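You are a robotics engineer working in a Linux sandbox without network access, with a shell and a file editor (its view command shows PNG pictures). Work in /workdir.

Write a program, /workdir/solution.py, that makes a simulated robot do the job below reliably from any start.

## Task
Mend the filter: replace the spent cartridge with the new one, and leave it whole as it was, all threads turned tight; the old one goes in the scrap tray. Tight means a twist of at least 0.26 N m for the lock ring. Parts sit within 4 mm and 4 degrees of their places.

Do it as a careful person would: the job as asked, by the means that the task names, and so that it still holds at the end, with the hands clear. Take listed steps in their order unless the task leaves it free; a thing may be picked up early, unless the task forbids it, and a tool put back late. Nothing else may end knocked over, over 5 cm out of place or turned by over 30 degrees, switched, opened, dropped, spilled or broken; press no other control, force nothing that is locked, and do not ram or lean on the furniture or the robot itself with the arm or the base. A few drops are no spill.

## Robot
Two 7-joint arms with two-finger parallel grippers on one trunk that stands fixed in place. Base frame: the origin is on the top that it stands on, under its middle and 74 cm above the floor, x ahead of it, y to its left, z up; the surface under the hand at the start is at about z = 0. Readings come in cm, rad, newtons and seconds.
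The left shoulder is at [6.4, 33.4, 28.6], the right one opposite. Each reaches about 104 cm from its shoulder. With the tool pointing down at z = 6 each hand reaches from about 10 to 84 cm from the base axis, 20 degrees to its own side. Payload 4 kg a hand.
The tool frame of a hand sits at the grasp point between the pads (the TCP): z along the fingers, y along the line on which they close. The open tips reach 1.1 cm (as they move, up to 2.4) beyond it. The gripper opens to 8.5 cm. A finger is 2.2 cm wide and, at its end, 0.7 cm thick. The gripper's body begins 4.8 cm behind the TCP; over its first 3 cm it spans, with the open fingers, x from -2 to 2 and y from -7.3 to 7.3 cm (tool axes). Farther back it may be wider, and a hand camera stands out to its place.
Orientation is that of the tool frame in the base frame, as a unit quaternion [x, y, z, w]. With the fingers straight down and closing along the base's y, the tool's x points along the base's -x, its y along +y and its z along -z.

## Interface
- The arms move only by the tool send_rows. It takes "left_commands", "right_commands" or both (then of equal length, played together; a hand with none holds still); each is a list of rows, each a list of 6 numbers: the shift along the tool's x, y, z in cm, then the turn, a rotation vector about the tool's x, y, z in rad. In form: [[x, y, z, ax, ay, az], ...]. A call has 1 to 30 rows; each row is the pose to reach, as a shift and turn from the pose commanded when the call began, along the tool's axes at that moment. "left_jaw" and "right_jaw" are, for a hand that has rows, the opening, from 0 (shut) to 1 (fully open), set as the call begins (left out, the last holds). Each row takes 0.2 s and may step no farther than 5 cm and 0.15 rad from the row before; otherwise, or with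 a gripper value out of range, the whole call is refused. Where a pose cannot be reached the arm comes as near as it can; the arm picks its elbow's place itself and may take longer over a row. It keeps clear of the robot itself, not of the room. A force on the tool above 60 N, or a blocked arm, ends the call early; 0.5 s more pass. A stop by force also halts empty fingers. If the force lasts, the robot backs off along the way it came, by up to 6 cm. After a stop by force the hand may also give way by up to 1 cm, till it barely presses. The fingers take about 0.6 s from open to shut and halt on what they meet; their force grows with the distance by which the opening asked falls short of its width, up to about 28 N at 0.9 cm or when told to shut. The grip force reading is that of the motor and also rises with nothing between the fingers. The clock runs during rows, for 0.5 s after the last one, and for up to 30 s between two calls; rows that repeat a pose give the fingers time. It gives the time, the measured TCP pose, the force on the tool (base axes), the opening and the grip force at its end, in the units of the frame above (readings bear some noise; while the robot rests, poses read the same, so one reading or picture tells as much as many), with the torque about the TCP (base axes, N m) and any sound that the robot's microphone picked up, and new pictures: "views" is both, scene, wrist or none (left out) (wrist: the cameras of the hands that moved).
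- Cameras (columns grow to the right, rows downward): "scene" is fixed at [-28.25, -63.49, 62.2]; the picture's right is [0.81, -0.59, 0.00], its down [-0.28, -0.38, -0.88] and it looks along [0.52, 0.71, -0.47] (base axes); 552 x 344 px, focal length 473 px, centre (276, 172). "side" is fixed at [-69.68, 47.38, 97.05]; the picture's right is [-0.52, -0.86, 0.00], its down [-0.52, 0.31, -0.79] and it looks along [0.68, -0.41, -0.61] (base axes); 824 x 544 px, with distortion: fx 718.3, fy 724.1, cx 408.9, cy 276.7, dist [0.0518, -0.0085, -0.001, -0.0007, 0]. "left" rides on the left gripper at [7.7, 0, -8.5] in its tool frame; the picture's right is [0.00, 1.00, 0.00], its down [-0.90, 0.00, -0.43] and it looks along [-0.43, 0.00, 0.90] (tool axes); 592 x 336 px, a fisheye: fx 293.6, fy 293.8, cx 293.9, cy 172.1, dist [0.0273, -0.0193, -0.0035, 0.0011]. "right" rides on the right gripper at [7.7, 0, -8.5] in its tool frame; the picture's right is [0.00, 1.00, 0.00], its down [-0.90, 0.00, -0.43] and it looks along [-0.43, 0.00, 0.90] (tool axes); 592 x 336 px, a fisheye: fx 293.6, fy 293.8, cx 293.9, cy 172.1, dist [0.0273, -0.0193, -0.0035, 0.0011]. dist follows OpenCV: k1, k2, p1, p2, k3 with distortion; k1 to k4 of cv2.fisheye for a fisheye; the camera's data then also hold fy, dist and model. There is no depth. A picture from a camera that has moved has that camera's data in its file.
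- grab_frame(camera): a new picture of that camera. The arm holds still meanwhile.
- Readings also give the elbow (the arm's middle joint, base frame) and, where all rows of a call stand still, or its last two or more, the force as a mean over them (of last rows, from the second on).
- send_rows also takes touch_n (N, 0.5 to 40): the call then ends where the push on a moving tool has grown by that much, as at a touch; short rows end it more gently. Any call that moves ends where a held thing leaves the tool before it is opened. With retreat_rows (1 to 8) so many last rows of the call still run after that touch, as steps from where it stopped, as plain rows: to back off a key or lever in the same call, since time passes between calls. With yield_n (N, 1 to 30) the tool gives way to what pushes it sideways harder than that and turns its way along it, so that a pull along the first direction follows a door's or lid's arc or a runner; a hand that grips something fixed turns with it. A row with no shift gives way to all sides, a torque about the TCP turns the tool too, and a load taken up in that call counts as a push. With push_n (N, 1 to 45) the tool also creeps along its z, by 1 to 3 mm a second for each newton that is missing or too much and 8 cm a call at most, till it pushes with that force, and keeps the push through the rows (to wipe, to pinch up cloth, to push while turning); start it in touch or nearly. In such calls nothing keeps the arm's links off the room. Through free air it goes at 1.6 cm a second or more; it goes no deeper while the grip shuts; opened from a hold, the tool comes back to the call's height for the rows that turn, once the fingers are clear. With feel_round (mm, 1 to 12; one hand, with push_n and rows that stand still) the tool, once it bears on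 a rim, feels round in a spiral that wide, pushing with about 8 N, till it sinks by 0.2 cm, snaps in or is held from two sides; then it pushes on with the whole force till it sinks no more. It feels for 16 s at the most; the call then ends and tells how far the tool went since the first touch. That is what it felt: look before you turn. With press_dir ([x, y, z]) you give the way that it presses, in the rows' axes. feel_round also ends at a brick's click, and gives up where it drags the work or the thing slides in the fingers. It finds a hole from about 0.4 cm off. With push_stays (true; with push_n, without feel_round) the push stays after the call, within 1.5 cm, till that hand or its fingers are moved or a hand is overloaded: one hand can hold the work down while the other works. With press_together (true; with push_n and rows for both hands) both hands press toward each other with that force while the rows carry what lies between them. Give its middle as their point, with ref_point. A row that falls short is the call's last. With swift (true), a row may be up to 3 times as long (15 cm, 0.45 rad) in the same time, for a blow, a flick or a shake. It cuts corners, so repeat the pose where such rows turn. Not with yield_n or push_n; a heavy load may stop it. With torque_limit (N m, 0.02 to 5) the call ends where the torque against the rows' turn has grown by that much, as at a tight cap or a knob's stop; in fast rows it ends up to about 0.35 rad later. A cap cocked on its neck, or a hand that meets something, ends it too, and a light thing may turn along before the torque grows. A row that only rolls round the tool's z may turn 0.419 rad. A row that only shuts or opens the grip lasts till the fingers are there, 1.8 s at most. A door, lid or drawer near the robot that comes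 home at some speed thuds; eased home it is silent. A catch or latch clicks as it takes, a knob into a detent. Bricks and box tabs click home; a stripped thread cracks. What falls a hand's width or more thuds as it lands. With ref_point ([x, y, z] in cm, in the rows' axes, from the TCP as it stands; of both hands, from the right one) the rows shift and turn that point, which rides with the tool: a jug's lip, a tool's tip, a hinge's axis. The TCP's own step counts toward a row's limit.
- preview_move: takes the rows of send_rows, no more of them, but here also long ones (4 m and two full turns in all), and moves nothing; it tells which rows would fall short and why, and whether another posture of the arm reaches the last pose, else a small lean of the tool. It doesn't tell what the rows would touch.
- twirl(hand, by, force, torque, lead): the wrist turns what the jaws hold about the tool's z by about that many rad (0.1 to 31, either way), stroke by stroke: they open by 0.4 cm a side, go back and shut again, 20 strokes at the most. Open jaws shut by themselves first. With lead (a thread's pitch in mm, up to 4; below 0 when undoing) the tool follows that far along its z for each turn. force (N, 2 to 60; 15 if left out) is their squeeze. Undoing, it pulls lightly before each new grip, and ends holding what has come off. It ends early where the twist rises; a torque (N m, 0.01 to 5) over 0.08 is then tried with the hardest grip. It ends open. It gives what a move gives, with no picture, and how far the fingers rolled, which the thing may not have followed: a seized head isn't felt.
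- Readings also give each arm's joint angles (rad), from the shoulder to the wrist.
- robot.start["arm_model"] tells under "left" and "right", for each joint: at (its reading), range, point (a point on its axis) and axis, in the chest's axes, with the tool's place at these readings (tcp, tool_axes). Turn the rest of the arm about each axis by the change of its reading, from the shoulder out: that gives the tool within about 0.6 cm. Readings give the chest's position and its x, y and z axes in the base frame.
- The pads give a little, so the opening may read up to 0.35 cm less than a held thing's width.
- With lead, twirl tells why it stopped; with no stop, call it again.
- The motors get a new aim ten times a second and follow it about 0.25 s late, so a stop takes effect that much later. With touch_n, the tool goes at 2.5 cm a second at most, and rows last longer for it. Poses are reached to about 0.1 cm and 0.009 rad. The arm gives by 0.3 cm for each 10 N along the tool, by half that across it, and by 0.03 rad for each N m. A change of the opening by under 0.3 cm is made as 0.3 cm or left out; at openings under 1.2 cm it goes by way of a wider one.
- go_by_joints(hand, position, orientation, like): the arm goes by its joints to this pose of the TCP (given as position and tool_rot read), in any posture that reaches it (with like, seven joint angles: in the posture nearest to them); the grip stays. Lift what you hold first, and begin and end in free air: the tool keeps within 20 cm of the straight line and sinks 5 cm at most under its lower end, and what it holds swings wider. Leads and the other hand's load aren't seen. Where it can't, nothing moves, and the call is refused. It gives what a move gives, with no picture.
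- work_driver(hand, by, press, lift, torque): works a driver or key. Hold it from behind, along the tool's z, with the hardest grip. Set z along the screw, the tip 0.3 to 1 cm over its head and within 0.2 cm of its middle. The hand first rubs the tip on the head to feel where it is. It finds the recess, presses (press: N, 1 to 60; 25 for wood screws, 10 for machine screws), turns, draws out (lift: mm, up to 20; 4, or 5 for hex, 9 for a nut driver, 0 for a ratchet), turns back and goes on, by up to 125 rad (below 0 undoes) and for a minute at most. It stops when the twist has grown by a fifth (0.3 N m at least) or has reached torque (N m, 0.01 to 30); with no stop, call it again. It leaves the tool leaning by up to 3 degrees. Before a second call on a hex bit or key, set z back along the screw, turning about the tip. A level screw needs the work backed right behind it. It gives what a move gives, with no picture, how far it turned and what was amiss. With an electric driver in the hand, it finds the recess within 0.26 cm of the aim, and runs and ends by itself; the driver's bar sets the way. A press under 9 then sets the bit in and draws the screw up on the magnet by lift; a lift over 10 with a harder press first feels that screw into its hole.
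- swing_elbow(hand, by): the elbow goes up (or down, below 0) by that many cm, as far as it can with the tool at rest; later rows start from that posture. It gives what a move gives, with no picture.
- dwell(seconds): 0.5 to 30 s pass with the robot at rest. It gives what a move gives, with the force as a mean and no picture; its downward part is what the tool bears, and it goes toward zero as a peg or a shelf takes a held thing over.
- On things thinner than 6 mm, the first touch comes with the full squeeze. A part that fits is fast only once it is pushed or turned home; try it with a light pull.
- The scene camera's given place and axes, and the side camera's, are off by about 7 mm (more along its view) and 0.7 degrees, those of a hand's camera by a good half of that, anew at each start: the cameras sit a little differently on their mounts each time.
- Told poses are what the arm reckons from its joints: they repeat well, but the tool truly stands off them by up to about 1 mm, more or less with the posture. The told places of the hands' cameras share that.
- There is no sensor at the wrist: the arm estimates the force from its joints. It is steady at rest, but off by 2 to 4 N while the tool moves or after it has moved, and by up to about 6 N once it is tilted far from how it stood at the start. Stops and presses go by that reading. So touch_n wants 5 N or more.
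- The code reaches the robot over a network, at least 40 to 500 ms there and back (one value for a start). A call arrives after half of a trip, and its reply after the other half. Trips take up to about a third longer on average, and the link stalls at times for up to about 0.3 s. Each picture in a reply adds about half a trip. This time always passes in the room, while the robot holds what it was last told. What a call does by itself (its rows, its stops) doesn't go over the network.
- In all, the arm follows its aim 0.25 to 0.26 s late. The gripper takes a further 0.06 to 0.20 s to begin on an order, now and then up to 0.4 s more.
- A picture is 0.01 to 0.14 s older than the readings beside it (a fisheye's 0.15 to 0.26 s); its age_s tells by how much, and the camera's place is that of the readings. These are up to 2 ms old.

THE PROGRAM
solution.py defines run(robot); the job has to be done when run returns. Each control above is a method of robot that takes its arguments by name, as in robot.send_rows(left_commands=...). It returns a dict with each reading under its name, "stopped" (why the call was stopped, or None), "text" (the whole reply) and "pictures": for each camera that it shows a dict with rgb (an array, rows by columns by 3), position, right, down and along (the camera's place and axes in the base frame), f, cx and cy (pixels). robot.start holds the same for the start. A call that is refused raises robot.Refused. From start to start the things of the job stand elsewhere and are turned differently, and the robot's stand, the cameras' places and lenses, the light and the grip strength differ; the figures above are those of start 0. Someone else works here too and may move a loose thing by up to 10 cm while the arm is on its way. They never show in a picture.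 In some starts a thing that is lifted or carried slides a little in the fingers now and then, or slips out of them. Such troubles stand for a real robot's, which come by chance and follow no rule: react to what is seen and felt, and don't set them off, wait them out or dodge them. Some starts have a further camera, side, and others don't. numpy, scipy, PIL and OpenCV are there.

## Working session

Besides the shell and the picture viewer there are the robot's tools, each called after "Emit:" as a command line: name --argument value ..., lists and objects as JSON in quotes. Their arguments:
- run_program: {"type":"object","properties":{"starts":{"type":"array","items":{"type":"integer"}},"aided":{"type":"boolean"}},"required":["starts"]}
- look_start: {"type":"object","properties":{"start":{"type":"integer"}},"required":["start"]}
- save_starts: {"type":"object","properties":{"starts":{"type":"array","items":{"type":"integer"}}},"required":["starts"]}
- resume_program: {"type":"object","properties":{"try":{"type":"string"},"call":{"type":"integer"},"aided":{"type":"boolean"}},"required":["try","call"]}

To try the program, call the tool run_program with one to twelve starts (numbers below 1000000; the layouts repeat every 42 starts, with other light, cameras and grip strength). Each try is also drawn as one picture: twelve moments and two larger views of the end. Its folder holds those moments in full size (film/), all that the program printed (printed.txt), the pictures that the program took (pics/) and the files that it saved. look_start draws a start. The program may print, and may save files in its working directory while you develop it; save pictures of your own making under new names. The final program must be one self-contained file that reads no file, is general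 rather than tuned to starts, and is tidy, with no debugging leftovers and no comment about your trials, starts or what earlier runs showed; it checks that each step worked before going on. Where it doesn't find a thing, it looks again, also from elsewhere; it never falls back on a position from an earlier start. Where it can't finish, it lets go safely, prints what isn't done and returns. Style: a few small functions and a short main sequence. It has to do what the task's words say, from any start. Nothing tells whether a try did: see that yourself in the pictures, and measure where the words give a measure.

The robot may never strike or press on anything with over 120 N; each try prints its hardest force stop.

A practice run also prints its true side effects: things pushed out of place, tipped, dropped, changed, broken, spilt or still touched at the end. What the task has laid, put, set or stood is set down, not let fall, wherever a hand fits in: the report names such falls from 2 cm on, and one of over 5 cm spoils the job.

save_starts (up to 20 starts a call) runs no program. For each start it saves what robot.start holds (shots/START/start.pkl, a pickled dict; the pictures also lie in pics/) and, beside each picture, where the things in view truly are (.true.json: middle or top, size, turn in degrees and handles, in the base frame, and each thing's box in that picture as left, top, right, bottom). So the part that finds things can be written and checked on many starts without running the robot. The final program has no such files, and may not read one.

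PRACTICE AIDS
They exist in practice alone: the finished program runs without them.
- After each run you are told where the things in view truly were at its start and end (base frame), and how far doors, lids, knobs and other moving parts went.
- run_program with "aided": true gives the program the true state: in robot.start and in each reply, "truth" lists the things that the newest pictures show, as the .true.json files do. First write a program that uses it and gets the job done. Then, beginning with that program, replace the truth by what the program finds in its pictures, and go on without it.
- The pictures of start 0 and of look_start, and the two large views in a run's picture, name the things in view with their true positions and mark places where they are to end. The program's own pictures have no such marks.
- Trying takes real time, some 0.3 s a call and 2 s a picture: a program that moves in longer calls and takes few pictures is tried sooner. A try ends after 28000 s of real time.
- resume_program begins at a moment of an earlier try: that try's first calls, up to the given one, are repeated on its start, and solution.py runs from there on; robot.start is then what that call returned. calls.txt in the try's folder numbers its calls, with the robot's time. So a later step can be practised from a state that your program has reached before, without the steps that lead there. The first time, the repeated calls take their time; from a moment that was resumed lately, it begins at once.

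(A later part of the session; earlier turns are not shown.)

```bash
cd /workdir; cat src/1_head.py src/2_vision.py
```

```text
"""Replaces the cartridge of a water filter.

The lid, the sieve and the lock ring are laid aside, the spent cartridge goes into the scrap tray,
the new one goes in, and the filter is put together again with its ring turned tight.
All things are found with the hands' cameras. Lengths are in cm, yaws and turns in degrees.
"""
import itertools
from collections import namedtuple

import cv2
import numpy as np
from scipy import ndimage
from scipy.optimize import least_squares
from scipy.signal import fftconvolve
from scipy.spatial.transform import Rotation as Rot

# Heights count from a part's underside. edge, wall: top and depth of its widest round outline.
# seat: height of the underside in the filter. grip: height of the TCP. period: turns that make no odds.
Part = namedtuple('Part', 'name colour radius edge wall seat grip width period spokes', defaults=[None] * 5)
Spokes = namedtuple('Spokes', 'count height start end beside contrast')
Way = namedtuple('Way', 'hand yaw pitch width goal end_yaw')

PALE, BLUE, BROWN = (-0.4, -0.03), (-1.22, 0.02), (0.21, -0.16)
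BODY = Part('filter', PALE, 7.4, 17.2, 0, 0)
LID = Part('lid', PALE, 7.42, 1.0, 0, 16.9, 4.3, 2.95, 360)
SIEVE = Part('sieve', PALE, 7.4, 2.0, 0.3, 15.6, 3.1, 1.76, 60, Spokes(6, 0.3, 1.8, 5.0, 0.4, 0.01))
RING = Part('lock ring', BLUE, 3.0, 1.8, 0, 12.4, 2.2, 5.9, 30)
NEW = Part('new cartridge', PALE, 2.45, 7.0, 0.3, 6.7, 9.7, 1.0, 180, Spokes(2, 8.6, -1.2, 1.2, 1.0, 0.035))
SPENT = NEW._replace(name='spent cartridge', colour=BROWN, period=30)
KNOB_TOP, TAB_LENGTH, THREAD_LENGTH, THREAD_PITCH_MM = 4.0, 3.0, 0.45, 3
INNER_FLOOR, TRAY_FLOOR, TRAY_RIM = 12.1, 0.4, 2.5
TRAVEL, HIGH = 30.0, 36.0
AHEAD = (20.0, 0.0)
TIGHT = 0.26

UP = np.array([0.0, 0.0, 1.0])
DOWN = Rot.from_quat([0, 1, 0, 0])
UPRIGHT = (0, 0, 0)


class Trouble(Exception):
    """A step did not work."""


# ---------------------------------------------------------------- geometry

def at(xy, z):
    return np.array([xy[0], xy[1], z], float)


def heading(degrees):
    return np.array([np.cos(np.radians(degrees)), np.sin(np.radians(degrees)), 0.0])


def wrap(angle, period=360.0):
    return (angle + period / 2) % period - period / 2


def from_place(xy, points):
    return np.hypot(points[..., 0] - xy[0], points[..., 1] - xy[1])


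def level(centre, half, cell, z):
    """A square grid of points in a level plane."""
    steps = np.arange(-half, half + cell / 2, cell)
    x, y = np.meshgrid(centre[0] + steps, centre[1] + steps, indexing='ij')
    return np.stack([x, y, np.full_like(x, z)], -1)


def about_vertical(degrees):
    return Rot.from_euler('z', degrees, degrees=True)


def tilt(pose):
    """A pose holds the middle of a part's underside, the two components of its lean, and its turn."""
    return Rot.from_rotvec([pose[3], pose[4], 0])


def lean_of(axis):
    """The rotation vector that takes the vertical to this axis."""
    side = np.cross(UP, axis)
    return side * np.arctan2(np.linalg.norm(side), axis[2]) / max(np.linalg.norm(side), 1e-9)


def tool_rotation(yaw, lean):
    """Fingers down, leant by a rotation vector, then turned by yaw about the vertical."""
    return about_vertical(yaw) * Rot.from_rotvec(lean) * DOWN


def backward(yaw, lean):
    return -tool_rotation(yaw, lean).apply(UP)


# ---------------------------------------------------------------- seeing

TONES = np.array([[1 / 3, 1, 1], [1 / 3, 0, -2], [1 / 3, -1, 1]])


class View:
    """A picture of a hand's fisheye camera as tones: the logarithms of brightness, warmth (red over blue)
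    and redness (red and blue over green), each counted from that of the wooden table."""

    def __init__(self, picture, mount, wood=None):
        self.picture = picture
        self.focal = np.array([picture['f'], picture.get('fy', picture['f'])])
        self.middle = np.array([picture['cx'], picture['cy']])
        self.set_mount(mount)
        smooth = cv2.GaussianBlur(picture['rgb'].astype(np.float32), (0, 0), 0.8)
        self.tones = (np.log(smooth + 8) @ TONES).astype(np.float32)
        if wood is None:
            below = self.sample(level(self.eye, 16, 0.5, 0)).reshape(-1, 3)
            wood = np.median(below[below[:, 1] > np.nanmedian(below[:, 1]) - 0.1], 0)
        self.wood = wood
        self.tones -= wood

    def set_mount(self, mount):
        """Corrects the camera's told place by a shift and a turn along its own axes."""
        told = np.array([self.picture[k] for k in ('right', 'down', 'along')]).T
        self.axes = told @ Rot.from_rotvec(mount[3:]).as_matrix()
        self.eye = self.picture['position'] + told @ mount[:3]

    def bend(self, angle):
        return angle * (1 + sum(k * angle ** (2 * i + 2) for i, k in enumerate(self.picture['dist'])))

    def pixels(self, points):
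        local = (points - self.eye) @ self.axes
        radius = np.maximum(np.linalg.norm(local[..., :2], axis=-1), 1e-9)
        angle = np.arctan2(radius, local[..., 2])
        bent = np.where(angle < 1.3, self.bend(angle), 9.0)
        return local[..., :2] * (bent / radius)[..., None] * self.focal + self.middle

    def rays(self, pixels):
        flat = (pixels - self.middle) / self.focal
        bent = np.maximum(np.linalg.norm(flat, axis=-1), 1e-9)
        angles = np.linspace(0, 1.3, 400)
        angle = np.interp(bent, self.bend(angles), angles)
        local = np.concatenate([flat * (np.sin(angle) / bent)[..., None], np.cos(angle)[..., None]], -1)
        return local @ self.axes.T

    def sample(self, points):
        """The tones at a 2-d array of points; NaN outside of the picture."""
        return cv2.remap(self.tones, self.pixels(points).astype(np.float32), None, cv2.INTER_LINEAR,
                         borderValue=(np.nan,) * 3)


def likeness(tone, colour):
    """From 0 to 1: how near the tones are to a colour, whatever the light on it."""
    spread = np.array([0.12 + 0.2 * abs(colour[0]), 0.13])
    return np.nan_to_num(np.exp(-(((tone[..., 1:] - colour) / spread) ** 2).sum(-1))) * (tone[..., 0] > -0.9)


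def is_wood(tone):
    light, warm, red = np.moveaxis(tone, -1, 0)
    return (light > -0.9) & (warm > -0.24) & (warm < 0.18) & (np.abs(red) < 0.15)


def is_red(tone):
    return (tone[..., 2] > 0.3) & (tone[..., 1] > 0)


def outline(part, pose, eye):
    """Points on a part's round outline as seen from the eye, with their outward and onward directions."""
    axis, outward = tilt(pose).apply(UP), tilt(pose).apply([heading(a) for a in range(0, 360, 4)])
    top = pose[:3] + axis * part.edge + outward * part.radius
    wall_shows = ((eye - top) * outward).sum(1) > 0
    return top - np.outer(wall_shows, axis) * part.wall, outward, np.cross(axis, outward)


def edges(view, part, pose, span):
    """The pixels where the picture has an edge near the outline, and which of them can be trusted."""
    points, outward, _ = outline(part, pose, view.eye)
    steps, pitch = np.linspace(-span - 0.3, span + 0.3, 71, retstep=True)
    tone = view.sample(points[:, None] + outward[:, None] * steps[:, None])
    blur = max(0.04, span / 10) / pitch
    shades = np.exp(tone @ np.linalg.inv(TONES))
    slope = ndimage.gaussian_filter1d(shades / shades.mean(1, keepdims=True), blur, 1, 1, mode='nearest')
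    size = np.nan_to_num(np.linalg.norm(slope, axis=-1)) * blur * 2.5
    like = likeness(tone, part.colour)
    inside, outside = (np.roll(like, int(way * max(0.2, span / 5) / pitch), 1) for way in (1, -1))
    merit = np.tanh(2 * size) * (0.1 + inside) * (1.5 - outside) * np.exp(-(steps / span) ** 2 / 2)
    peaks = (size > np.roll(size, 1, 1)) & (size >= np.roll(size, -1, 1)) & (np.abs(steps) <= span)
    rows, best = np.arange(len(points)), np.argmax(merit * peaks, 1)
    before, peak, after = (size[rows, best + i] for i in (-1, 0, 1))
    shift = (after - before) / np.maximum(2 * (2 * peak - before - after), 1e-6)
    found = points + outward * (steps[best] + np.clip(shift, -1, 1) * pitch)[:, None]
    return view.pixels(found), peaks[rows, best] & (peak > 0.05) & (inside[rows, best] > 0.15)


def misses(view, part, pose, pixels):
    """By how much the lines of sight through these pixels miss the outline."""
    points, _, onward = outline(part, pose, view.eye)
    normal = np.cross(view.rays(pixels), onward)
    return ((points - view.eye) * normal).sum(1) / np.linalg.norm(normal, axis=1)


def fit(views, part, guess, doubt, spans=(0.5, 0.25, 0.15)):
    """The place and lean that fit the outline best, and the share of the outline that was seen there.
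    Entries of the guess and its doubt beyond the fifth are a correction of the camera's mount."""
    guess, doubt = np.array(guess, float), np.array(doubt, float)
    state = np.zeros(len(guess))

    def errors(state):
        values = guess + state * doubt
        for view in views if len(values) > 5 else ():
            view.set_mount(values[5:])
        gaps = [misses(view, part, values, pixels)[good] for view, (pixels, good) in zip(views, seen)]
        scaled = np.concatenate(gaps) / (span / 6)
        return np.r_[np.sign(scaled) * np.sqrt(np.log1p(scaled ** 2)), state]

    for span in spans:
        seen = [edges(view, part, guess + state * doubt, span) for view in views]
        state = least_squares(errors, state, max_nfev=12).x
        left = errors(state)[:-len(state)]
    return guess + state * doubt, (np.abs(left) < 1.5).sum() / (90 * len(views))


def search(view, part, near, half, z):
    """How well and where the picture shows the part about this place, with its underside at this height."""
    cell = 0.15 if part.radius < 5 else 0.25
    grid = level(near, half + part.radius + 1, cell, z + part.edge)
    tone = view.sample(grid)
    slope = np.nan_to_num(sum(ndimage.gaussian_filter(tone, (1, 1, 0), order) * unit
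                              for order, unit in (((1, 0, 0), 1), ((0, 1, 0), 1j))))
    flow = (slope ** 2).sum(-1) / ((np.abs(slope) ** 2).sum(-1) + 0.03 ** 2)
    around = level((0, 0), cell * round((part.radius + 1) / cell), cell, 0) @ [1, 1j, 0]
    rim = np.exp(-((np.abs(around) - part.radius) / cell) ** 2)
    face = (np.abs(around) < part.radius) & (np.abs(around) > part.radius * 0.65)
    round_edge = fftconvolve(flow, rim * np.exp(-2j * np.angle(around)) / rim.sum(), 'same').real
    coloured = fftconvolve(likeness(tone, part.colour), face / face.sum(), 'same')
    score = np.maximum(round_edge, 0) * coloured * (from_place(near, grid) < half)
    best = np.unravel_index(np.argmax(score), score.shape)
    return score[best], np.r_[grid[best][:2], z, 0, 0]


def turn_of(view, part, pose):
    """The direction of a part's tab or spokes, or None if its tab, spokes or knob don't show."""
    if part is LID:
        knob = view.sample(pose[:3] + tilt(pose).apply(UP) * KNOB_TOP + level((0, 0), 0.8, 0.4, 0))
        return 0.0 if np.median(knob[..., 1]) < (PALE[0] + BLUE[0]) / 2 else None
    if not part.spokes:
        return 0.0
    count, height, start, end, beside, contrast = part.spokes
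    along, across = np.meshgrid(np.linspace(start, end, 12), np.linspace(-beside, beside, 19))
    patch = np.stack([along, across, np.full_like(along, height)], -1).reshape(-1, 3)
    points = np.array([(tilt(pose) * about_vertical(angle)).apply(patch) for angle in range(360)])
    profile = view.sample(pose[:3] + points)[..., 0].reshape(360, 19, 12).mean(2)
    sharpness = np.sqrt(np.nan_to_num(np.diff(profile) ** 2) @ np.hanning(20)[1:-1]).reshape(count, -1).mean(0)
    sharpness = ndimage.gaussian_filter1d(sharpness, 6 / count, mode='wrap')
    return float(np.argmax(sharpness)) if sharpness.max() - np.median(sharpness) > contrast else None


def locate(view, part, regions, known_turn=None):
    """The part's pose in the first of these regions (place, radius, height) that shows it, or None."""
    for region in regions:
        score, guess = search(view, part, *region)
        if score > 0.25:
            flat, flat_share = fit([view], part, guess, (0.5, 0.5, 0, 0, 0))
            free, free_share = fit([view], part, guess, (0.5, 0.5, 1, 0.1, 0.1), (0.8, 0.5, 0.25, 0.15))
            pose = flat if flat_share > 0.75 * free_share else free
            turn = turn_of(view, part, pose) if known_turn is None else known_turn
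            if max(flat_share, free_share) > 0.45 and turn is not None:
                return np.r_[pose, turn]
    return None


def locate_tray(view, near):
    """The middle of the red tray's floor, or None."""
    grid = level(near, 24, 0.25, TRAY_RIM)
    labels, count = ndimage.label(ndimage.binary_opening(is_red(view.sample(grid)), np.ones((3, 3))))
    found = []
    for label in range(1, count + 1):
        middle, sides, _ = cv2.minAreaRect(grid[labels == label][:, :2].astype(np.float32))
        if 10 < min(sides) < 13.5 and 12 < max(sides) < 15.5:
            found.append(at(middle, TRAY_FLOOR))
    return min(found, key=lambda place: from_place(near, place), default=None)
```

```bash
cd /workdir; cat src/3_plan.py src/4_hand.py
```

```text
# ---------------------------------------------------------------- room on the table

CELL = 0.5
TABLE = level((15, 0), 42, CELL, 0)
HAND_OUTLINE = [(0, 7.3), (0, -7.3), (6.3, 0), (-9.8, 0), (-8.5, 2.5), (-8.5, -2.5),
                (4.6, 4.6), (4.6, -4.6), (-4.6, 4.6), (-4.6, -4.6)]


def clearance(bare):
    """How far each cell of the table lies within a large bare area."""
    labels, _ = ndimage.label(ndimage.binary_closing(bare, np.ones((2, 2))))
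    large = (np.bincount(labels.ravel()) * CELL ** 2 > 300)[labels] & (labels > 0)
    return (ndimage.distance_transform_edt(large) - ndimage.distance_transform_edt(~large)) * CELL


class Plan:
    """The table from above: how far it is to the nearest thing that reaches up to each of three heights."""

    def __init__(self, views, hands, poses):
        self.poses = poses
        bare = np.where(TABLE[..., 1] < 0, *(is_wood(view.sample(TABLE)) for view in views))
        self.free = {0: clearance(bare)}
        for z in (5, 12):
            behind = np.array([view.sample(TABLE + UP * z) for view in views])
            bare |= (is_wood(behind) | is_red(behind)).any(0)
            self.free[z] = clearance(bare)
        self.block((0, 0), 7.0)
        for hand in hands:
            self.block(hand.shoulder, 9.5)

    def block(self, xy, radius):
        for free in self.free.values():
            np.minimum(free, from_place(xy, TABLE) - radius, out=free)

    def distance(self, points, z, but):
        cells = np.moveaxis(points - TABLE[0, 0], -1, 0)[:2] / CELL
        gaps = [from_place(pose, points) - part.radius for part, pose in self.poses.items()
                if part is not but and pose[2] + part.edge > z]
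        return np.min(gaps + [ndimage.map_coordinates(self.free[z], cells, order=1, cval=-9)], 0)

    def spots(self, part):
        """Where the part could be laid, and how much is to spare round it."""
        points = TABLE[::2, ::2].reshape(-1, 3)
        spare = self.distance(points, 0, part) - max(part.radius, 4.5)
        return points[spare > 0.5], spare[spare > 0.5]

    def room(self, part, places, yaw):
        """How far the hand stays from other things when it holds the part at these places."""
        def around(outline):
            return np.array([places + heading(yaw) * x + heading(yaw + 90) * y for x, y in outline])

        room = self.distance(around(HAND_OUTLINE), 5 if part.grip < 7 else 12, part).min(0)
        if part is RING:
            room = np.minimum(room, self.distance(around([(0, 4), (0, -4)]), 0, part).min(0))
        return np.where(places[:, 2] > 5, np.inf, room)


# ---------------------------------------------------------------- one arm

class Hand:
    """One arm, moved in the base frame. Both hands share the newest readings."""

    def __init__(self, robot, name, readings):
        self.robot, self.name, self.readings = robot, name, readings
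        self.side = 1 if name == 'left' else -1
        self.shoulder = np.add(readings['chest position'], readings['arm_model'][name]['point'][1])
        self.mount, self.wood = np.zeros(6), None

    def read(self, what):
        return np.array(self.readings[self.name + '_' + what], float)

    @property
    def position(self):
        return self.read('position')

    @property
    def rotation(self):
        return Rot.from_quat(self.read('tool_rot'))

    @property
    def width(self):
        return float(self.read('width'))

    @property
    def lean(self):
        return about_vertical(-self.yaw).apply(lean_of(-self.rotation.apply(UP)))

    @property
    def yaw(self):
        """The turn about the vertical, counted on past a half turn as the wrist joint has it."""
        x = (Rot.from_rotvec(-lean_of(-self.rotation.apply(UP))) * self.rotation).apply([-1, 0, 0])
        rough = self.bearing(self.position) + self.side * (180 - np.degrees(self.read('joint angles')[6]))
        return rough + wrap(np.degrees(np.arctan2(x[1], x[0])) - rough)

    def bearing(self, points):
        return np.degrees(np.arctan2(points[..., 1] - self.shoulder[1], points[..., 0] - self.shoulder[0]))

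    def wind(self, points, yaw):
        """How far the wrist joint is wound from the middle of its range at these poses."""
        return self.side * (yaw - self.bearing(points)) - 180

    def strain(self, points, yaw):
        """Zero where the arm works with ease; it grows toward the ends of its reach and of the wrist's turn."""
        stretch = np.maximum(np.abs(from_place(self.shoulder, points) - 44.5) - 18.5, 0)
        wind = np.abs(self.wind(points, yaw))
        return stretch + np.maximum(wind - 140, 0) / 15 + 99 * (wind > 165)

    def call(self, method, **options):
        try:
            self.readings.update(getattr(self.robot, method)(**options))
        except self.robot.Refused as refusal:
            raise Trouble(f'{method} was refused: {refusal}') from None
        return self.readings['stopped']

    def look(self):
        self.call('grab_frame', camera=self.name)
        view = View(self.readings['pictures'][self.name], self.mount, self.wood)
        self.wood = view.wood
        return view

    def send(self, rows, jaw=None, **options):
        options[self.name + '_commands'] = np.array(rows, float).tolist()
        if jaw is not None:
            options[self.name + '_jaw'] = min(jaw / 8.5, 1.0)
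        return self.call('send_rows', **options)

    def rows_to(self, poses):
        back = self.rotation.inv()
        return np.array([np.r_[back.apply(p[:3] - self.position), (back * tool_rotation(p[3], p[4:])).as_rotvec()]
                         for p in poses])

    def line_to(self, end, step, turn_step, start=None):
        """Poses (position, yaw, lean) in steps along a straight way."""
        start = np.r_[self.position, self.yaw, self.lean] if start is None else start
        way = end - start
        turn = np.radians(abs(way[3])) + np.linalg.norm(way[4:])
        count = int(max(np.linalg.norm(way[:3]) / step, turn / turn_step)) + 1
        return [start + way * (i + 1) / count for i in range(count)]

    def reaches(self, poses):
        path = [None]
        for pose in poses:
            path += self.line_to(pose, 99, 2.0, path[-1])
        reply = self.robot.preview_move(**{self.name + '_commands': self.rows_to(path[1:]).tolist()})
        return reply['text'].startswith('every row is in reach')

    def move(self, position, yaw=None, lean=UPRIGHT, step=3.0, **options):
        """Goes straight to a pose; gives the reason if it was stopped on the way."""
        poses = self.line_to(np.r_[position, self.yaw if yaw is None else yaw, lean], step, 0.13)
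        for first in range(0, len(poses), 22):
            part = poses[first:first + 22]
            stop = self.send(self.rows_to(part + part[-1:] * 2), **options)
            if stop or np.linalg.norm(self.position - part[-1][:3]) > 1.5:
                return stop or 'the pose is out of reach'
        return None

    def go(self, *pose, **options):
        stop = self.move(*pose, **options)
        if stop:
            raise Trouble(stop)

    def grip(self, width):
        self.send([[0] * 6] * 3, width)

    def back_off(self, z, **options):
        """Draws back along the fingers, up to this height."""
        if self.position[2] < z - 0.5:
            way = backward(self.yaw, self.lean)
            self.go(self.position + way * (z - self.position[2]) / way[2], None, self.lean, **options)

    def swing(self, position, yaw, lean=UPRIGHT):
        """Goes to a pose high above the table, with the elbow put back over the arm's line."""
        self.back_off(HIGH)
        like = [-self.side * np.radians(self.bearing(position)), 0.2, 0, 1.6, 0, 1.3,
                -np.radians(self.wind(position, yaw))]
        stop = self.call('go_by_joints', hand=self.name, position=position.tolist(),
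                         orientation=tool_rotation(yaw, lean).as_quat().tolist(), like=list(map(float, like)))
        if stop:
            raise Trouble(stop)

    def park(self):
        aside = np.array([34.0, self.side * 48, 44])
        if np.linalg.norm(self.position - aside) > 3:
            self.swing(aside, self.side * 100)

    def twist(self, count):
        """The torque about the vertical, as a mean over several readings."""
        torques = []
        for i in range(count):
            self.call('dwell', seconds=0.5 + 0.037 * i)
            torques.append(self.read('torque')[2])
        return np.mean(torques)
```

```bash
cd /workdir; cat src/5_job.py; cat src/9_debug.py; cat mk.sh sub.py
```

```text
# ---------------------------------------------------------------- the job

ASIDE, TRAY, FILTER = 'aside', 'in the scrap tray', 'in the filter'
PLAY = 1.8


def grip_pose(way, part, pose):
    """Where the TCP goes, and how the hand leans, to take a part that lies so."""
    lean = about_vertical(-way.yaw).apply(tilt(pose).as_rotvec()) + (0, way.pitch, 0)
    return pose[:3] + tilt(pose).apply(UP) * (part.grip + 0.7 * abs(way.pitch)), lean


def clearing(part, place):
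    """How far a part has to rise from this place to be free of what is round it."""
    return 9.0 if part.edge > 5 and place[2] > 5 else 3.0


class Job:
    """What is known of the things, and the steps that deal with them."""

    def __init__(self, robot):
        readings = dict(robot.start)
        self.right, self.left = self.hands = [Hand(robot, name, readings) for name in ('right', 'left')]
        self.busy, self.plan, self.tray = self.right, None, None
        self.poses, self.turns = {}, {}

    def take(self, hand, position, yaw, lean=UPRIGHT):
        """Brings one hand over the table and the other out of its way."""
        (self.left if hand is self.right else self.right).park()
        self.busy = hand
        hand.swing(position, yaw, lean)

    def views_of(self, place, hands=None):
        """Pictures of a place from above, each from somewhere else."""
        for wind, hand in itertools.product((-70, 20, 100), hands or self.hands[::-self.busy.side]):
            bearing = hand.bearing(place)
            reach = np.clip(from_place(hand.shoulder, place), 30, 52)
            try:
                self.take(hand, at(hand.shoulder + heading(bearing) * reach, HIGH), bearing + hand.side * (wind + 180))
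            except Trouble:
                continue
            yield hand.look()

    # -------- finding

    def calibrate(self, hand):
        """Looks over this hand's half of the table, and sets its camera right on the outline of the lid."""
        self.take(hand, np.array([20.0, hand.side * 17, 42]), 0, (0, 0.44, 0))
        overview = hand.look()
        for view in itertools.chain([overview], self.views_of(at(AHEAD, 0), [hand])):
            lid = locate(view, LID, [(AHEAD, 25, LID.seat)])
            if lid is None:
                continue
            self.take(hand, at(lid, HIGH), hand.side * 10)
            views = [hand.look()]
            for z, yaw in ((25, 10), (25, 100), (25, 190), (HIGH, 190)):
                hand.go(at(lid, z), hand.side * yaw)
                views.append(hand.look())
            found, share = fit(views, LID, np.r_[at(lid, LID.seat), np.zeros(8)],
                               (2, 2, 0, 0, 0, 0.4, 0.4, 0.8, 0.01, 0.01, 0.01), (1.5, 1, 0.5, 0.25, 0.15))
            if share > 0.7:
                hand.mount = found[5:]
                overview.set_mount(hand.mount)
                self.note(LID, np.r_[found[:5], 0])
                return overview
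        raise Trouble('the filter was not found')

    def survey(self):
        self.overviews = [self.calibrate(hand) for hand in self.hands]
        self.plan = Plan(self.overviews, self.hands, self.poses)
        self.find_tray(self.overviews)
        self.seek(NEW, self.overviews)

    def note(self, part, pose):
        self.poses[part] = pose
        if abs(pose[2] - part.seat) < 0.3:
            self.poses[BODY] = np.r_[pose[:2], np.zeros(4)]
            self.turns.setdefault(NEW if part is SPENT else part, pose[5])

    def find_tray(self, views=()):
        near = self.poses[BODY] if self.tray is None else self.tray
        for view in itertools.chain(views, self.views_of(near)):
            tray = locate_tray(view, near)
            if tray is not None:
                self.tray = tray
                return
        raise Trouble('the scrap tray was not found')

    def regions(self, part):
        """Where a part may be, the likeliest first: as last seen, in its seat, on the table, or astray in the filter."""
        body = self.poses[BODY]
        if part not in self.poses:
            return [(body, 36, 0)] if part is NEW else [(body, 12, part.seat)]
        last = self.poses[part]
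        if part is BODY:
            return [(last, 20, 0)]
        astray = (part.seat + 1.5, BODY.edge) + (INNER_FLOOR,) * (part.radius < 5)
        return ([(last, 12, last[2]), (body, 12, part.seat), (last, 24, 0), (last, 24, 1.5)]
                + [(body, 6, z) for z in astray])

    def seek(self, part, views=()):
        """Looks for a part in these views, and then from elsewhere."""
        for view in itertools.chain(views, self.views_of(self.poses.get(part, self.poses[BODY]))):
            pose = locate(view, part, self.regions(part))
            if pose is not None:
                return self.note(part, pose)
        raise Trouble(f'the {part.name} was not found')

    def see(self, hand, part, close=False):
        """Takes the part's pose anew from where the hand stands. From close by, the fingers hide its turn."""
        before = self.poses[part]
        pose = locate(hand.look(), part, [(before, 3, before[2])], before[5] if close else None)
        if pose is None:
            raise Trouble(f'the {part.name} is not where it was')
        self.note(part, pose)
        return pose

    def lies(self, part, where):
        pose = self.poses[part]
        if where == ASIDE:
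            return pose[2] < 0.3 and self.plan.distance(pose[None, :3], 0, part)[0] > part.radius - 1
        if where == TRAY:
            return pose[2] < 1 and from_place(self.tray, pose) < 4
        seat = self.goals(part, FILTER)[0][0]
        return from_place(seat, pose) < 0.35 and abs(pose[2] - seat[2]) < 0.5 and tilt(pose).magnitude() < 0.05

    # -------- choosing how

    def goals(self, part, where):
        """The places for the part's underside, and how much is to spare round each."""
        if where == ASIDE:
            return self.plan.spots(part)
        seat = at(self.poses[BODY], part.seat + THREAD_LENGTH * (part is RING))
        return np.array([self.tray if where == TRAY else seat]), np.array([np.inf])

    def grips(self, part):
        """Yaws at which the fingers can take the part, each with its width, its skew and its drawback."""
        if part.width > 1:
            return [(yaw, part.width, 0, 0) for yaw in range(-255, 256, 30)]
        return [(self.poses[part][5] + 90 * k + skew, (part.width, TAB_LENGTH)[k % 2], skew, k % 2 + abs(skew) / 10)
                for k in range(-6, 5) for skew in (0, -15, 15)]

    def ways(self, part, where):
        """Ways to bring the part there, the roomiest and easiest first."""
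        source, (goals, spare) = self.poses[part][None, :3], self.goals(part, where)
        turn = wrap(self.turns.get(part, 0) - self.poses[part][5], part.period) if where == FILTER else 0
        changes = [change for change in range(-180, 181, 30) if change % part.period == 0]
        ranked = []
        for hand, (yaw, width, skew, drawback) in itertools.product(self.hands, self.grips(part)):
            drawback += hand.strain(source, yaw)[0] + (part is RING and hand is self.left)
            for change in changes if drawback < 15 and len(goals) else ():
                end = yaw - skew + turn + change
                room = np.minimum(self.plan.room(part, source, yaw), self.plan.room(part, goals, end))
                merit = np.minimum(np.minimum(room, spare), 3) - hand.strain(goals, end) - drawback
                merit -= from_place(source[0], goals) / 30 + abs(change) / 200 + abs(yaw) / 1000
                best = np.argmax(merit)
                for pitch in (0,) if part is RING else (0, 0.2, -0.2, 0.4, -0.4):
                    if merit[best] > -12:
                        ranked.append((merit[best] - 12 * abs(pitch), Way(hand, yaw, pitch, width, goals[best], end)))
        return [way for _, way in sorted(ranked, key=lambda entry: -entry[0])]

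    def choose(self, part, where):
        """The best way that the arm can go. Its hand is left above the filter."""
        ready = None
        for way in self.ways(part, where)[:80]:
            hand, home = way.hand, at(self.poses[BODY], HIGH)
            yaw = way.end_yaw if where == FILTER else way.yaw
            yaw -= hand.side * (hand.wind(home, yaw) - np.clip(hand.wind(home, yaw), -150, 150))
            if hand is not ready or abs(hand.yaw - yaw) > 100:
                self.take(hand, home, yaw)
                ready = hand
            point, lean = grip_pose(way, part, self.poses[part])
            above = np.r_[point + backward(way.yaw, lean) * (TRAVEL - point[2]), way.yaw, lean]
            ends = [np.r_[at(way.goal, z), way.end_yaw, 0, way.pitch, 0] for z in (TRAVEL, way.goal[2] + part.grip)]
            if hand.reaches([above, np.r_[point, way.yaw, lean], above] + ends):
                return way
        return None

    # -------- moving a part

    def reach_for(self, way, part):
        """Comes down over the part, looking again on the way, until the fingers stand round its grip."""
        hand, planned = way.hand, self.poses[part]
        for gap in (None, 7, 3.2):
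            point, lean = grip_pose(way, part, self.poses[part])
            hand.go(point + backward(way.yaw, lean) * (gap or TRAVEL - point[2]), way.yaw, lean,
                    jaw=way.width + PLAY if gap == 3.2 else 8.5)
            pose = self.see(hand, part, close=gap == 3.2)
            turned = part.spokes and abs(wrap(pose[5] - planned[5], 360 / part.spokes.count)) > 6
            if from_place(planned, pose) > 1.5 or turned:
                raise Trouble(f'the {part.name} has moved')
        point, lean = grip_pose(way, part, pose)
        hand.go(point, way.yaw, lean, step=0.5, touch_n=8)

    def holds(self, way):
        return abs(way.hand.width - way.width) < 0.35

    def grip(self, way, part):
        way.hand.grip(0)
        if not self.holds(way):
            raise Trouble(f'the fingers missed the {part.name}')

    def twirl(self, hand, sense, ending, **options):
        for _ in range(3):
            stop = hand.call('twirl', hand=hand.name, by=20 * sense, force=30, lead=THREAD_PITCH_MM * sense, **options)
            if stop and ending in stop:
                return
        raise Trouble(stop or 'the ring turns without end')

    def pick(self, way, part):
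        hand = way.hand
        self.reach_for(way, part)
        self.grip(way, part)
        pose = self.poses[part]
        if part is RING and from_place(self.poses[BODY], pose) < 1 and abs(pose[2] - RING.seat) < 1:
            self.twirl(hand, -1, 'come off')
            self.grip(way, part)
        hand.go(hand.position + UP * clearing(part, pose), None, hand.lean, step=0.5, touch_n=12)

    def hang(self, way, part, view):
        """The lean of the hand at which the held part is upright, and the way from its underside to the TCP."""
        hand = way.hand
        expected = np.r_[hand.position - UP * (part.grip + 0.7 * abs(way.pitch)), 0, 0]
        pose, share = fit([view], part, expected, (0.15, 0.15, 0.4, 0.02, 0.02))
        moved = from_place(expected, pose) > 0.2 or abs(pose[2] - expected[2]) > 0.25 or tilt(pose).magnitude() > 0.04
        pose = pose if moved and share > 0.4 else expected
        righted = tilt(pose).inv()
        lean = about_vertical(-hand.yaw).apply(lean_of(-(righted * hand.rotation).apply(UP)))
        return lean, righted.apply(hand.position - pose[:3])

    def set_down(self, way, part, goal, yaw):
        """Carries the held part over the goal and lowers it till it touches; tells whether it came down on it."""
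        hand = way.hand
        hand.back_off(TRAVEL)
        hand.go(at(goal, TRAVEL), yaw, (0, way.pitch, 0))
        view = hand.look()
        lean, hang = self.hang(way, part, view)
        hand.go(goal + hang + UP * clearing(part, goal), yaw, lean)
        stop = hand.move(goal + hang - UP * 0.9, yaw, lean, step=0.4, touch_n=7)
        if not self.holds(way):
            raise Trouble(f'the {part.name} slipped out of the fingers')
        self.poses[part] = np.r_[hand.position - hang, 0, 0, 0]
        return stop and abs(self.poses[part][2] - goal[2]) < 0.7

    def release(self, way):
        way.hand.grip(way.width + PLAY)
        way.hand.back_off(way.hand.position[2] + 7)

    def carry(self, way, part):
        """Brings the picked part to its goal, or else back to where it came from."""
        source = self.poses[part][:3]
        try:
            if not self.set_down(way, part, way.goal, way.end_yaw):
                raise Trouble(f'the {part.name} did not come down in its place')
        except Trouble:
            if self.holds(way):
                if way.goal[2] == 0:
                    self.plan.block(way.goal, 2)
                way.hand.move(at(way.hand.position, TRAVEL), None, way.hand.lean)
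                self.set_down(way, part, source, way.yaw)
            else:
                self.poses[part] = np.r_[way.hand.position[:2], np.zeros(4)]
            raise
        self.poses[part][:3] = way.goal
        self.release(way)
        way.hand.grip(8.5)
        self.see(way.hand, part)

    def transfer(self, part, where):
        """Moves a part until it is seen to lie where it should."""
        lost = part not in self.poses
        for _ in range(7):
            if lost:
                self.seek(part)
            if self.lies(part, where):
                return
            way = self.choose(part, where) or self.choose(part, ASIDE)
            if way is None:
                raise Trouble(f'no hand can take the {part.name}')
            lost = False
            try:
                way = self.aim(way, part, where)
                self.pick(way, part)
                self.carry(way, part)
            except Trouble as trouble:
                print(f'Looking again: {trouble}')
                self.let_go(way.hand)
                lost = True
        raise Trouble(f'the {part.name} could not be put {where}')

    def aim(self, way, part, where):
        """Takes the goal's place anew, from above the filter."""
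        if way.goal[2] == 0:
            return way
        view = way.hand.look()
        if where == TRAY:
            self.find_tray([view])
        else:
            self.seek(SIEVE if part is LID else BODY, [view])
        goal = self.goals(part, where)[0][0]
        if self.busy is not way.hand or from_place(way.goal, goal) > 1.5:
            raise Trouble(f'the place for the {part.name} has moved')
        return way._replace(goal=goal)

    def let_go(self, hand):
        if hand.width < 7:
            hand.grip(hand.width + PLAY)
        hand.back_off(TRAVEL)
        hand.grip(8.5)

    # -------- the thread

    def brace(self, hand, azimuth):
        """Holds the filter down with the shut fingertips on its rim."""
        out, yaw, lean = heading(azimuth), azimuth - 90, (-0.44, 0, 0)
        tip = at(self.poses[BODY], BODY.edge) + out * (BODY.radius - 0.2) + backward(yaw, lean) * 2.4
        hand.swing(tip + out * 14 + UP * 18, 0)
        for away, above in ((12, 14), (1.5, 4), (0, 1.5)):
            hand.go(tip + out * away + UP * above, yaw, lean, jaw=0)
        if not hand.move(tip - UP * 1.5, yaw, lean, step=0.3, touch_n=6):
            raise Trouble('the rim of the filter was not felt')
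        hand.send([[0] * 6] * 8, push_n=35, push_stays=True, press_dir=hand.rotation.inv().apply(-UP).tolist())

    def unbrace(self, hand):
        hand.move(hand.position + UP * 4, None, hand.lean)
        hand.park()

    def stand_round_ring(self, way):
        self.take(way.hand, at(self.poses[BODY], HIGH), way.yaw)
        self.reach_for(way, RING)

    def wrench(self, way):
        """Turns the ring in short steps, with new grips, until its twist stays well over what is asked.
        The reading is noisy, so it is taken as a mean over four steps. Gives the highest of these."""
        hand, home = way.hand, way.hand.position
        idle, twists, best = hand.twist(3), [], 0
        self.twists = twists
        for _ in range(3):
            self.grip(way, RING)
            for _ in range(9):
                hand.send([[0, 0, 0, 0, 0, 0.0195 * (i + 1)] for i in range(3)])
                twists.append(hand.read('torque')[2] - idle)
                best = max(best, sum(twists[-4:]) / 4 * (len(twists) > 3))
                if best > 2 * TIGHT:
                    return best
            hand.grip(way.width + PLAY)
            hand.go(home, way.yaw)
        return best

    def tighten(self):
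        """Runs the ring down its thread, then turns it tight while the other hand holds the filter."""
        way = Way(self.right, 50, 0, RING.width, None, None)
        for _ in range(3):
            try:
                self.stand_round_ring(way)
                self.grip(way, RING)
                self.twirl(way.hand, 1, 'rose', torque=0.15)
                self.let_go(way.hand)
                self.poses[RING][2] = RING.seat
                self.stand_round_ring(way)
                self.brace(self.left, way.yaw)
                twist = self.wrench(way)
            except Trouble as trouble:
                print(f'Trying again: {trouble}')
                twist = 0
            way.hand.grip(way.width + PLAY)
            self.unbrace(self.left)
            self.let_go(way.hand)
            if twist > 1.3 * TIGHT:
                return
            self.seek(RING)
            self.transfer(RING, FILTER)
        raise Trouble('the ring did not get tight')


def run(robot):
    job = Job(robot)
    steps = [('find the things', job.survey),
             ('lay the lid aside', lambda: job.transfer(LID, ASIDE)),
             ('lay the sieve aside', lambda: job.transfer(SIEVE, ASIDE)),
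             ('undo the lock ring', lambda: job.transfer(RING, ASIDE)),
             ('put the spent cartridge in the tray', lambda: job.transfer(SPENT, TRAY)),
             ('put the new cartridge in', lambda: job.transfer(NEW, FILTER)),
             ('put the lock ring on', lambda: job.transfer(RING, FILTER)),
             ('turn the lock ring tight', job.tighten),
             ('put the sieve back', lambda: job.transfer(SIEVE, FILTER)),
             ('put the lid back', lambda: job.transfer(LID, FILTER))]
    try:
        while steps:
            steps[0][1]()
            steps.pop(0)
        print('The filter is mended.')
    except Trouble as trouble:
        print(f'Stopped: {trouble}. Not done:', '; '.join(what for what, _ in steps))
    for hand in job.hands:
        job.let_go(hand)
        hand.park()


# ---------------------------------------------------------------- development logging
import pickle, sys, time
np.set_printoptions(precision=2, suppress=True, linewidth=200)
_TRUE = {'lid': ('filter lid', 2.0), 'sieve': ('grit sieve', 1.0), 'lock ring': ('lock ring', 0.9), 'new cartridge': ('new cartridge', 4.3), 'spent cartridge': ('spent cartridge', 4.3), 'filter': ('water filter', 8.6)}
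_D = {'n': 0, 'T': {}, 'log': open('log.txt', 'w'), 'rd': None}
def _log(*a): print('%6.1f' % _D['rd']['time'], *a, file=_D['log'], flush=True)
def _true(part):
    n, half = _TRUE[part.name]; t = _D['T'].get(n)
    if not t: return None
    c = np.array(t['centre']) - UP * half
    if part is BODY: c = c + heading(t['yaw'] + 90) * 1.5
    return c, t
_call = Hand.call
def _c(self, method, **o):
    _D['rd'] = self.readings; _D['k'] = _D.get('k', 0) + 1
    s = _call(self, method, **o)
    if s or method == 'twirl': _log('  stop', method, self.name, self.position, 'w', self.width, (s or '')[:90], self.readings.get('fingers rolled') if method == 'twirl' else '')
    return s
Hand.call = _c
_look = Hand.look
def _l(self):
    v = _look(self); _D['n'] += 1
    pic = dict(v.picture); rgb = pic.pop('rgb'); truth = self.readings.get('truth') or []
    _D['T'] = {t['name']: t for t in truth}
    f = sys._getframe(1); tag = f.f_code.co_name; part = f.f_locals.get('part')
    name = 'v%03d_%s_%s_%s' % (_D['n'], self.name, tag.replace('_', ''), part.name[:3] if part else 'x')
    pickle.dump({'pic': pic, 'png': cv2.imencode('.png', rgb)[1], 'p': self.position, 'q': self.rotation.as_quat(), 'yaw': self.yaw, 'truth': truth, 'w': self.width, 'hand': self.name, 'mount': self.mount, 'wood': self.wood}, open(name + '.pkl', 'wb'))
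    return v
Hand.look = _l
_note = Job.note
def _n(self, part, pose):
    _note(self, part, pose); t = _true(part)
    _log('  v%03d' % _D['n'], part.name[:3], pose[:3], 'tilt %.0f turn %.0f' % (np.degrees(tilt(pose).magnitude()), pose[5]), *(('err', pose[:3] - t[0], 'tilt', t[1]['tilt'], 'yaw', t[1]['yaw'], 'BAD' * int(np.linalg.norm(pose[:3] - t[0]) > 0.5)) if t else ()))
Job.note = _n
_reaches = Hand.reaches
def _r(self, poses):
    _D['pv'] = _D.get('pv', 0) + 1
    return _reaches(self, poses)
Hand.reaches = _r
_choose = Job.choose
def _ch(self, part, where):
    _D['pv'] = 0; t = time.time(); w = _choose(self, part, where)
    if w:
        room = min(self.plan.room(part, self.poses[part][None, :3], w.yaw)[0], self.plan.room(part, w.goal[None], w.end_yaw)[0])
        _log('WAY', part.name, where, w.hand.name, 'yaw', w.yaw, w.end_yaw, 'pitch', w.pitch, 'w', w.width, 'goal', w.goal, 'room %.1f' % room, 'previews', _D['pv'])
    else: _log('NOWAY', part.name, where, _D['pv'])
    return w
Job.choose = _ch
_hang = Job.hang
def _h(self, way, part, view):
    lean, hang = _hang(self, way, part, view); t = _true(part)
    expected = np.r_[way.hand.position - UP * (part.grip + 0.7 * abs(way.pitch)), 0, 0]
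    pose, share = fit([view], part, expected, (0.15, 0.15, 0.4, 0.02, 0.02))
    _log('  hang', part.name[:3], 'fit', pose[:3] - expected[:3], np.degrees(pose[3:]).round(1), 'share %.2f' % share, 'used', hang - UP * part.grip, *(('true', t[0] - expected[:3], t[1]['tilt']) if t else ()))
    return lean, hang
Job.hang = _h
_tighten = Job.tighten
def _t(self):
    _tighten(self); _log('TWISTS', np.array(self.twists))
Job.tighten = _t
#!/bin/bash
cd /workdir; cat src/[1-8]_*.py > core.py
if [ "$1" = final ]; then cp core.py solution.py; else cat core.py src/9_debug.py $1 > solution.py; fi
python -c "import ast;ast.parse(open('solution.py').read())"; rm -f log.txt
def sub(f,a,b):
    f='/workdir/src/'+[n for n in __import__('os').listdir('/workdir/src') if n.startswith(str(f))][0]
    s=open(f).read(); assert s.count(a)==1,(f,a,s.count(a)); open(f,'w').write(s.replace(a,b))
```

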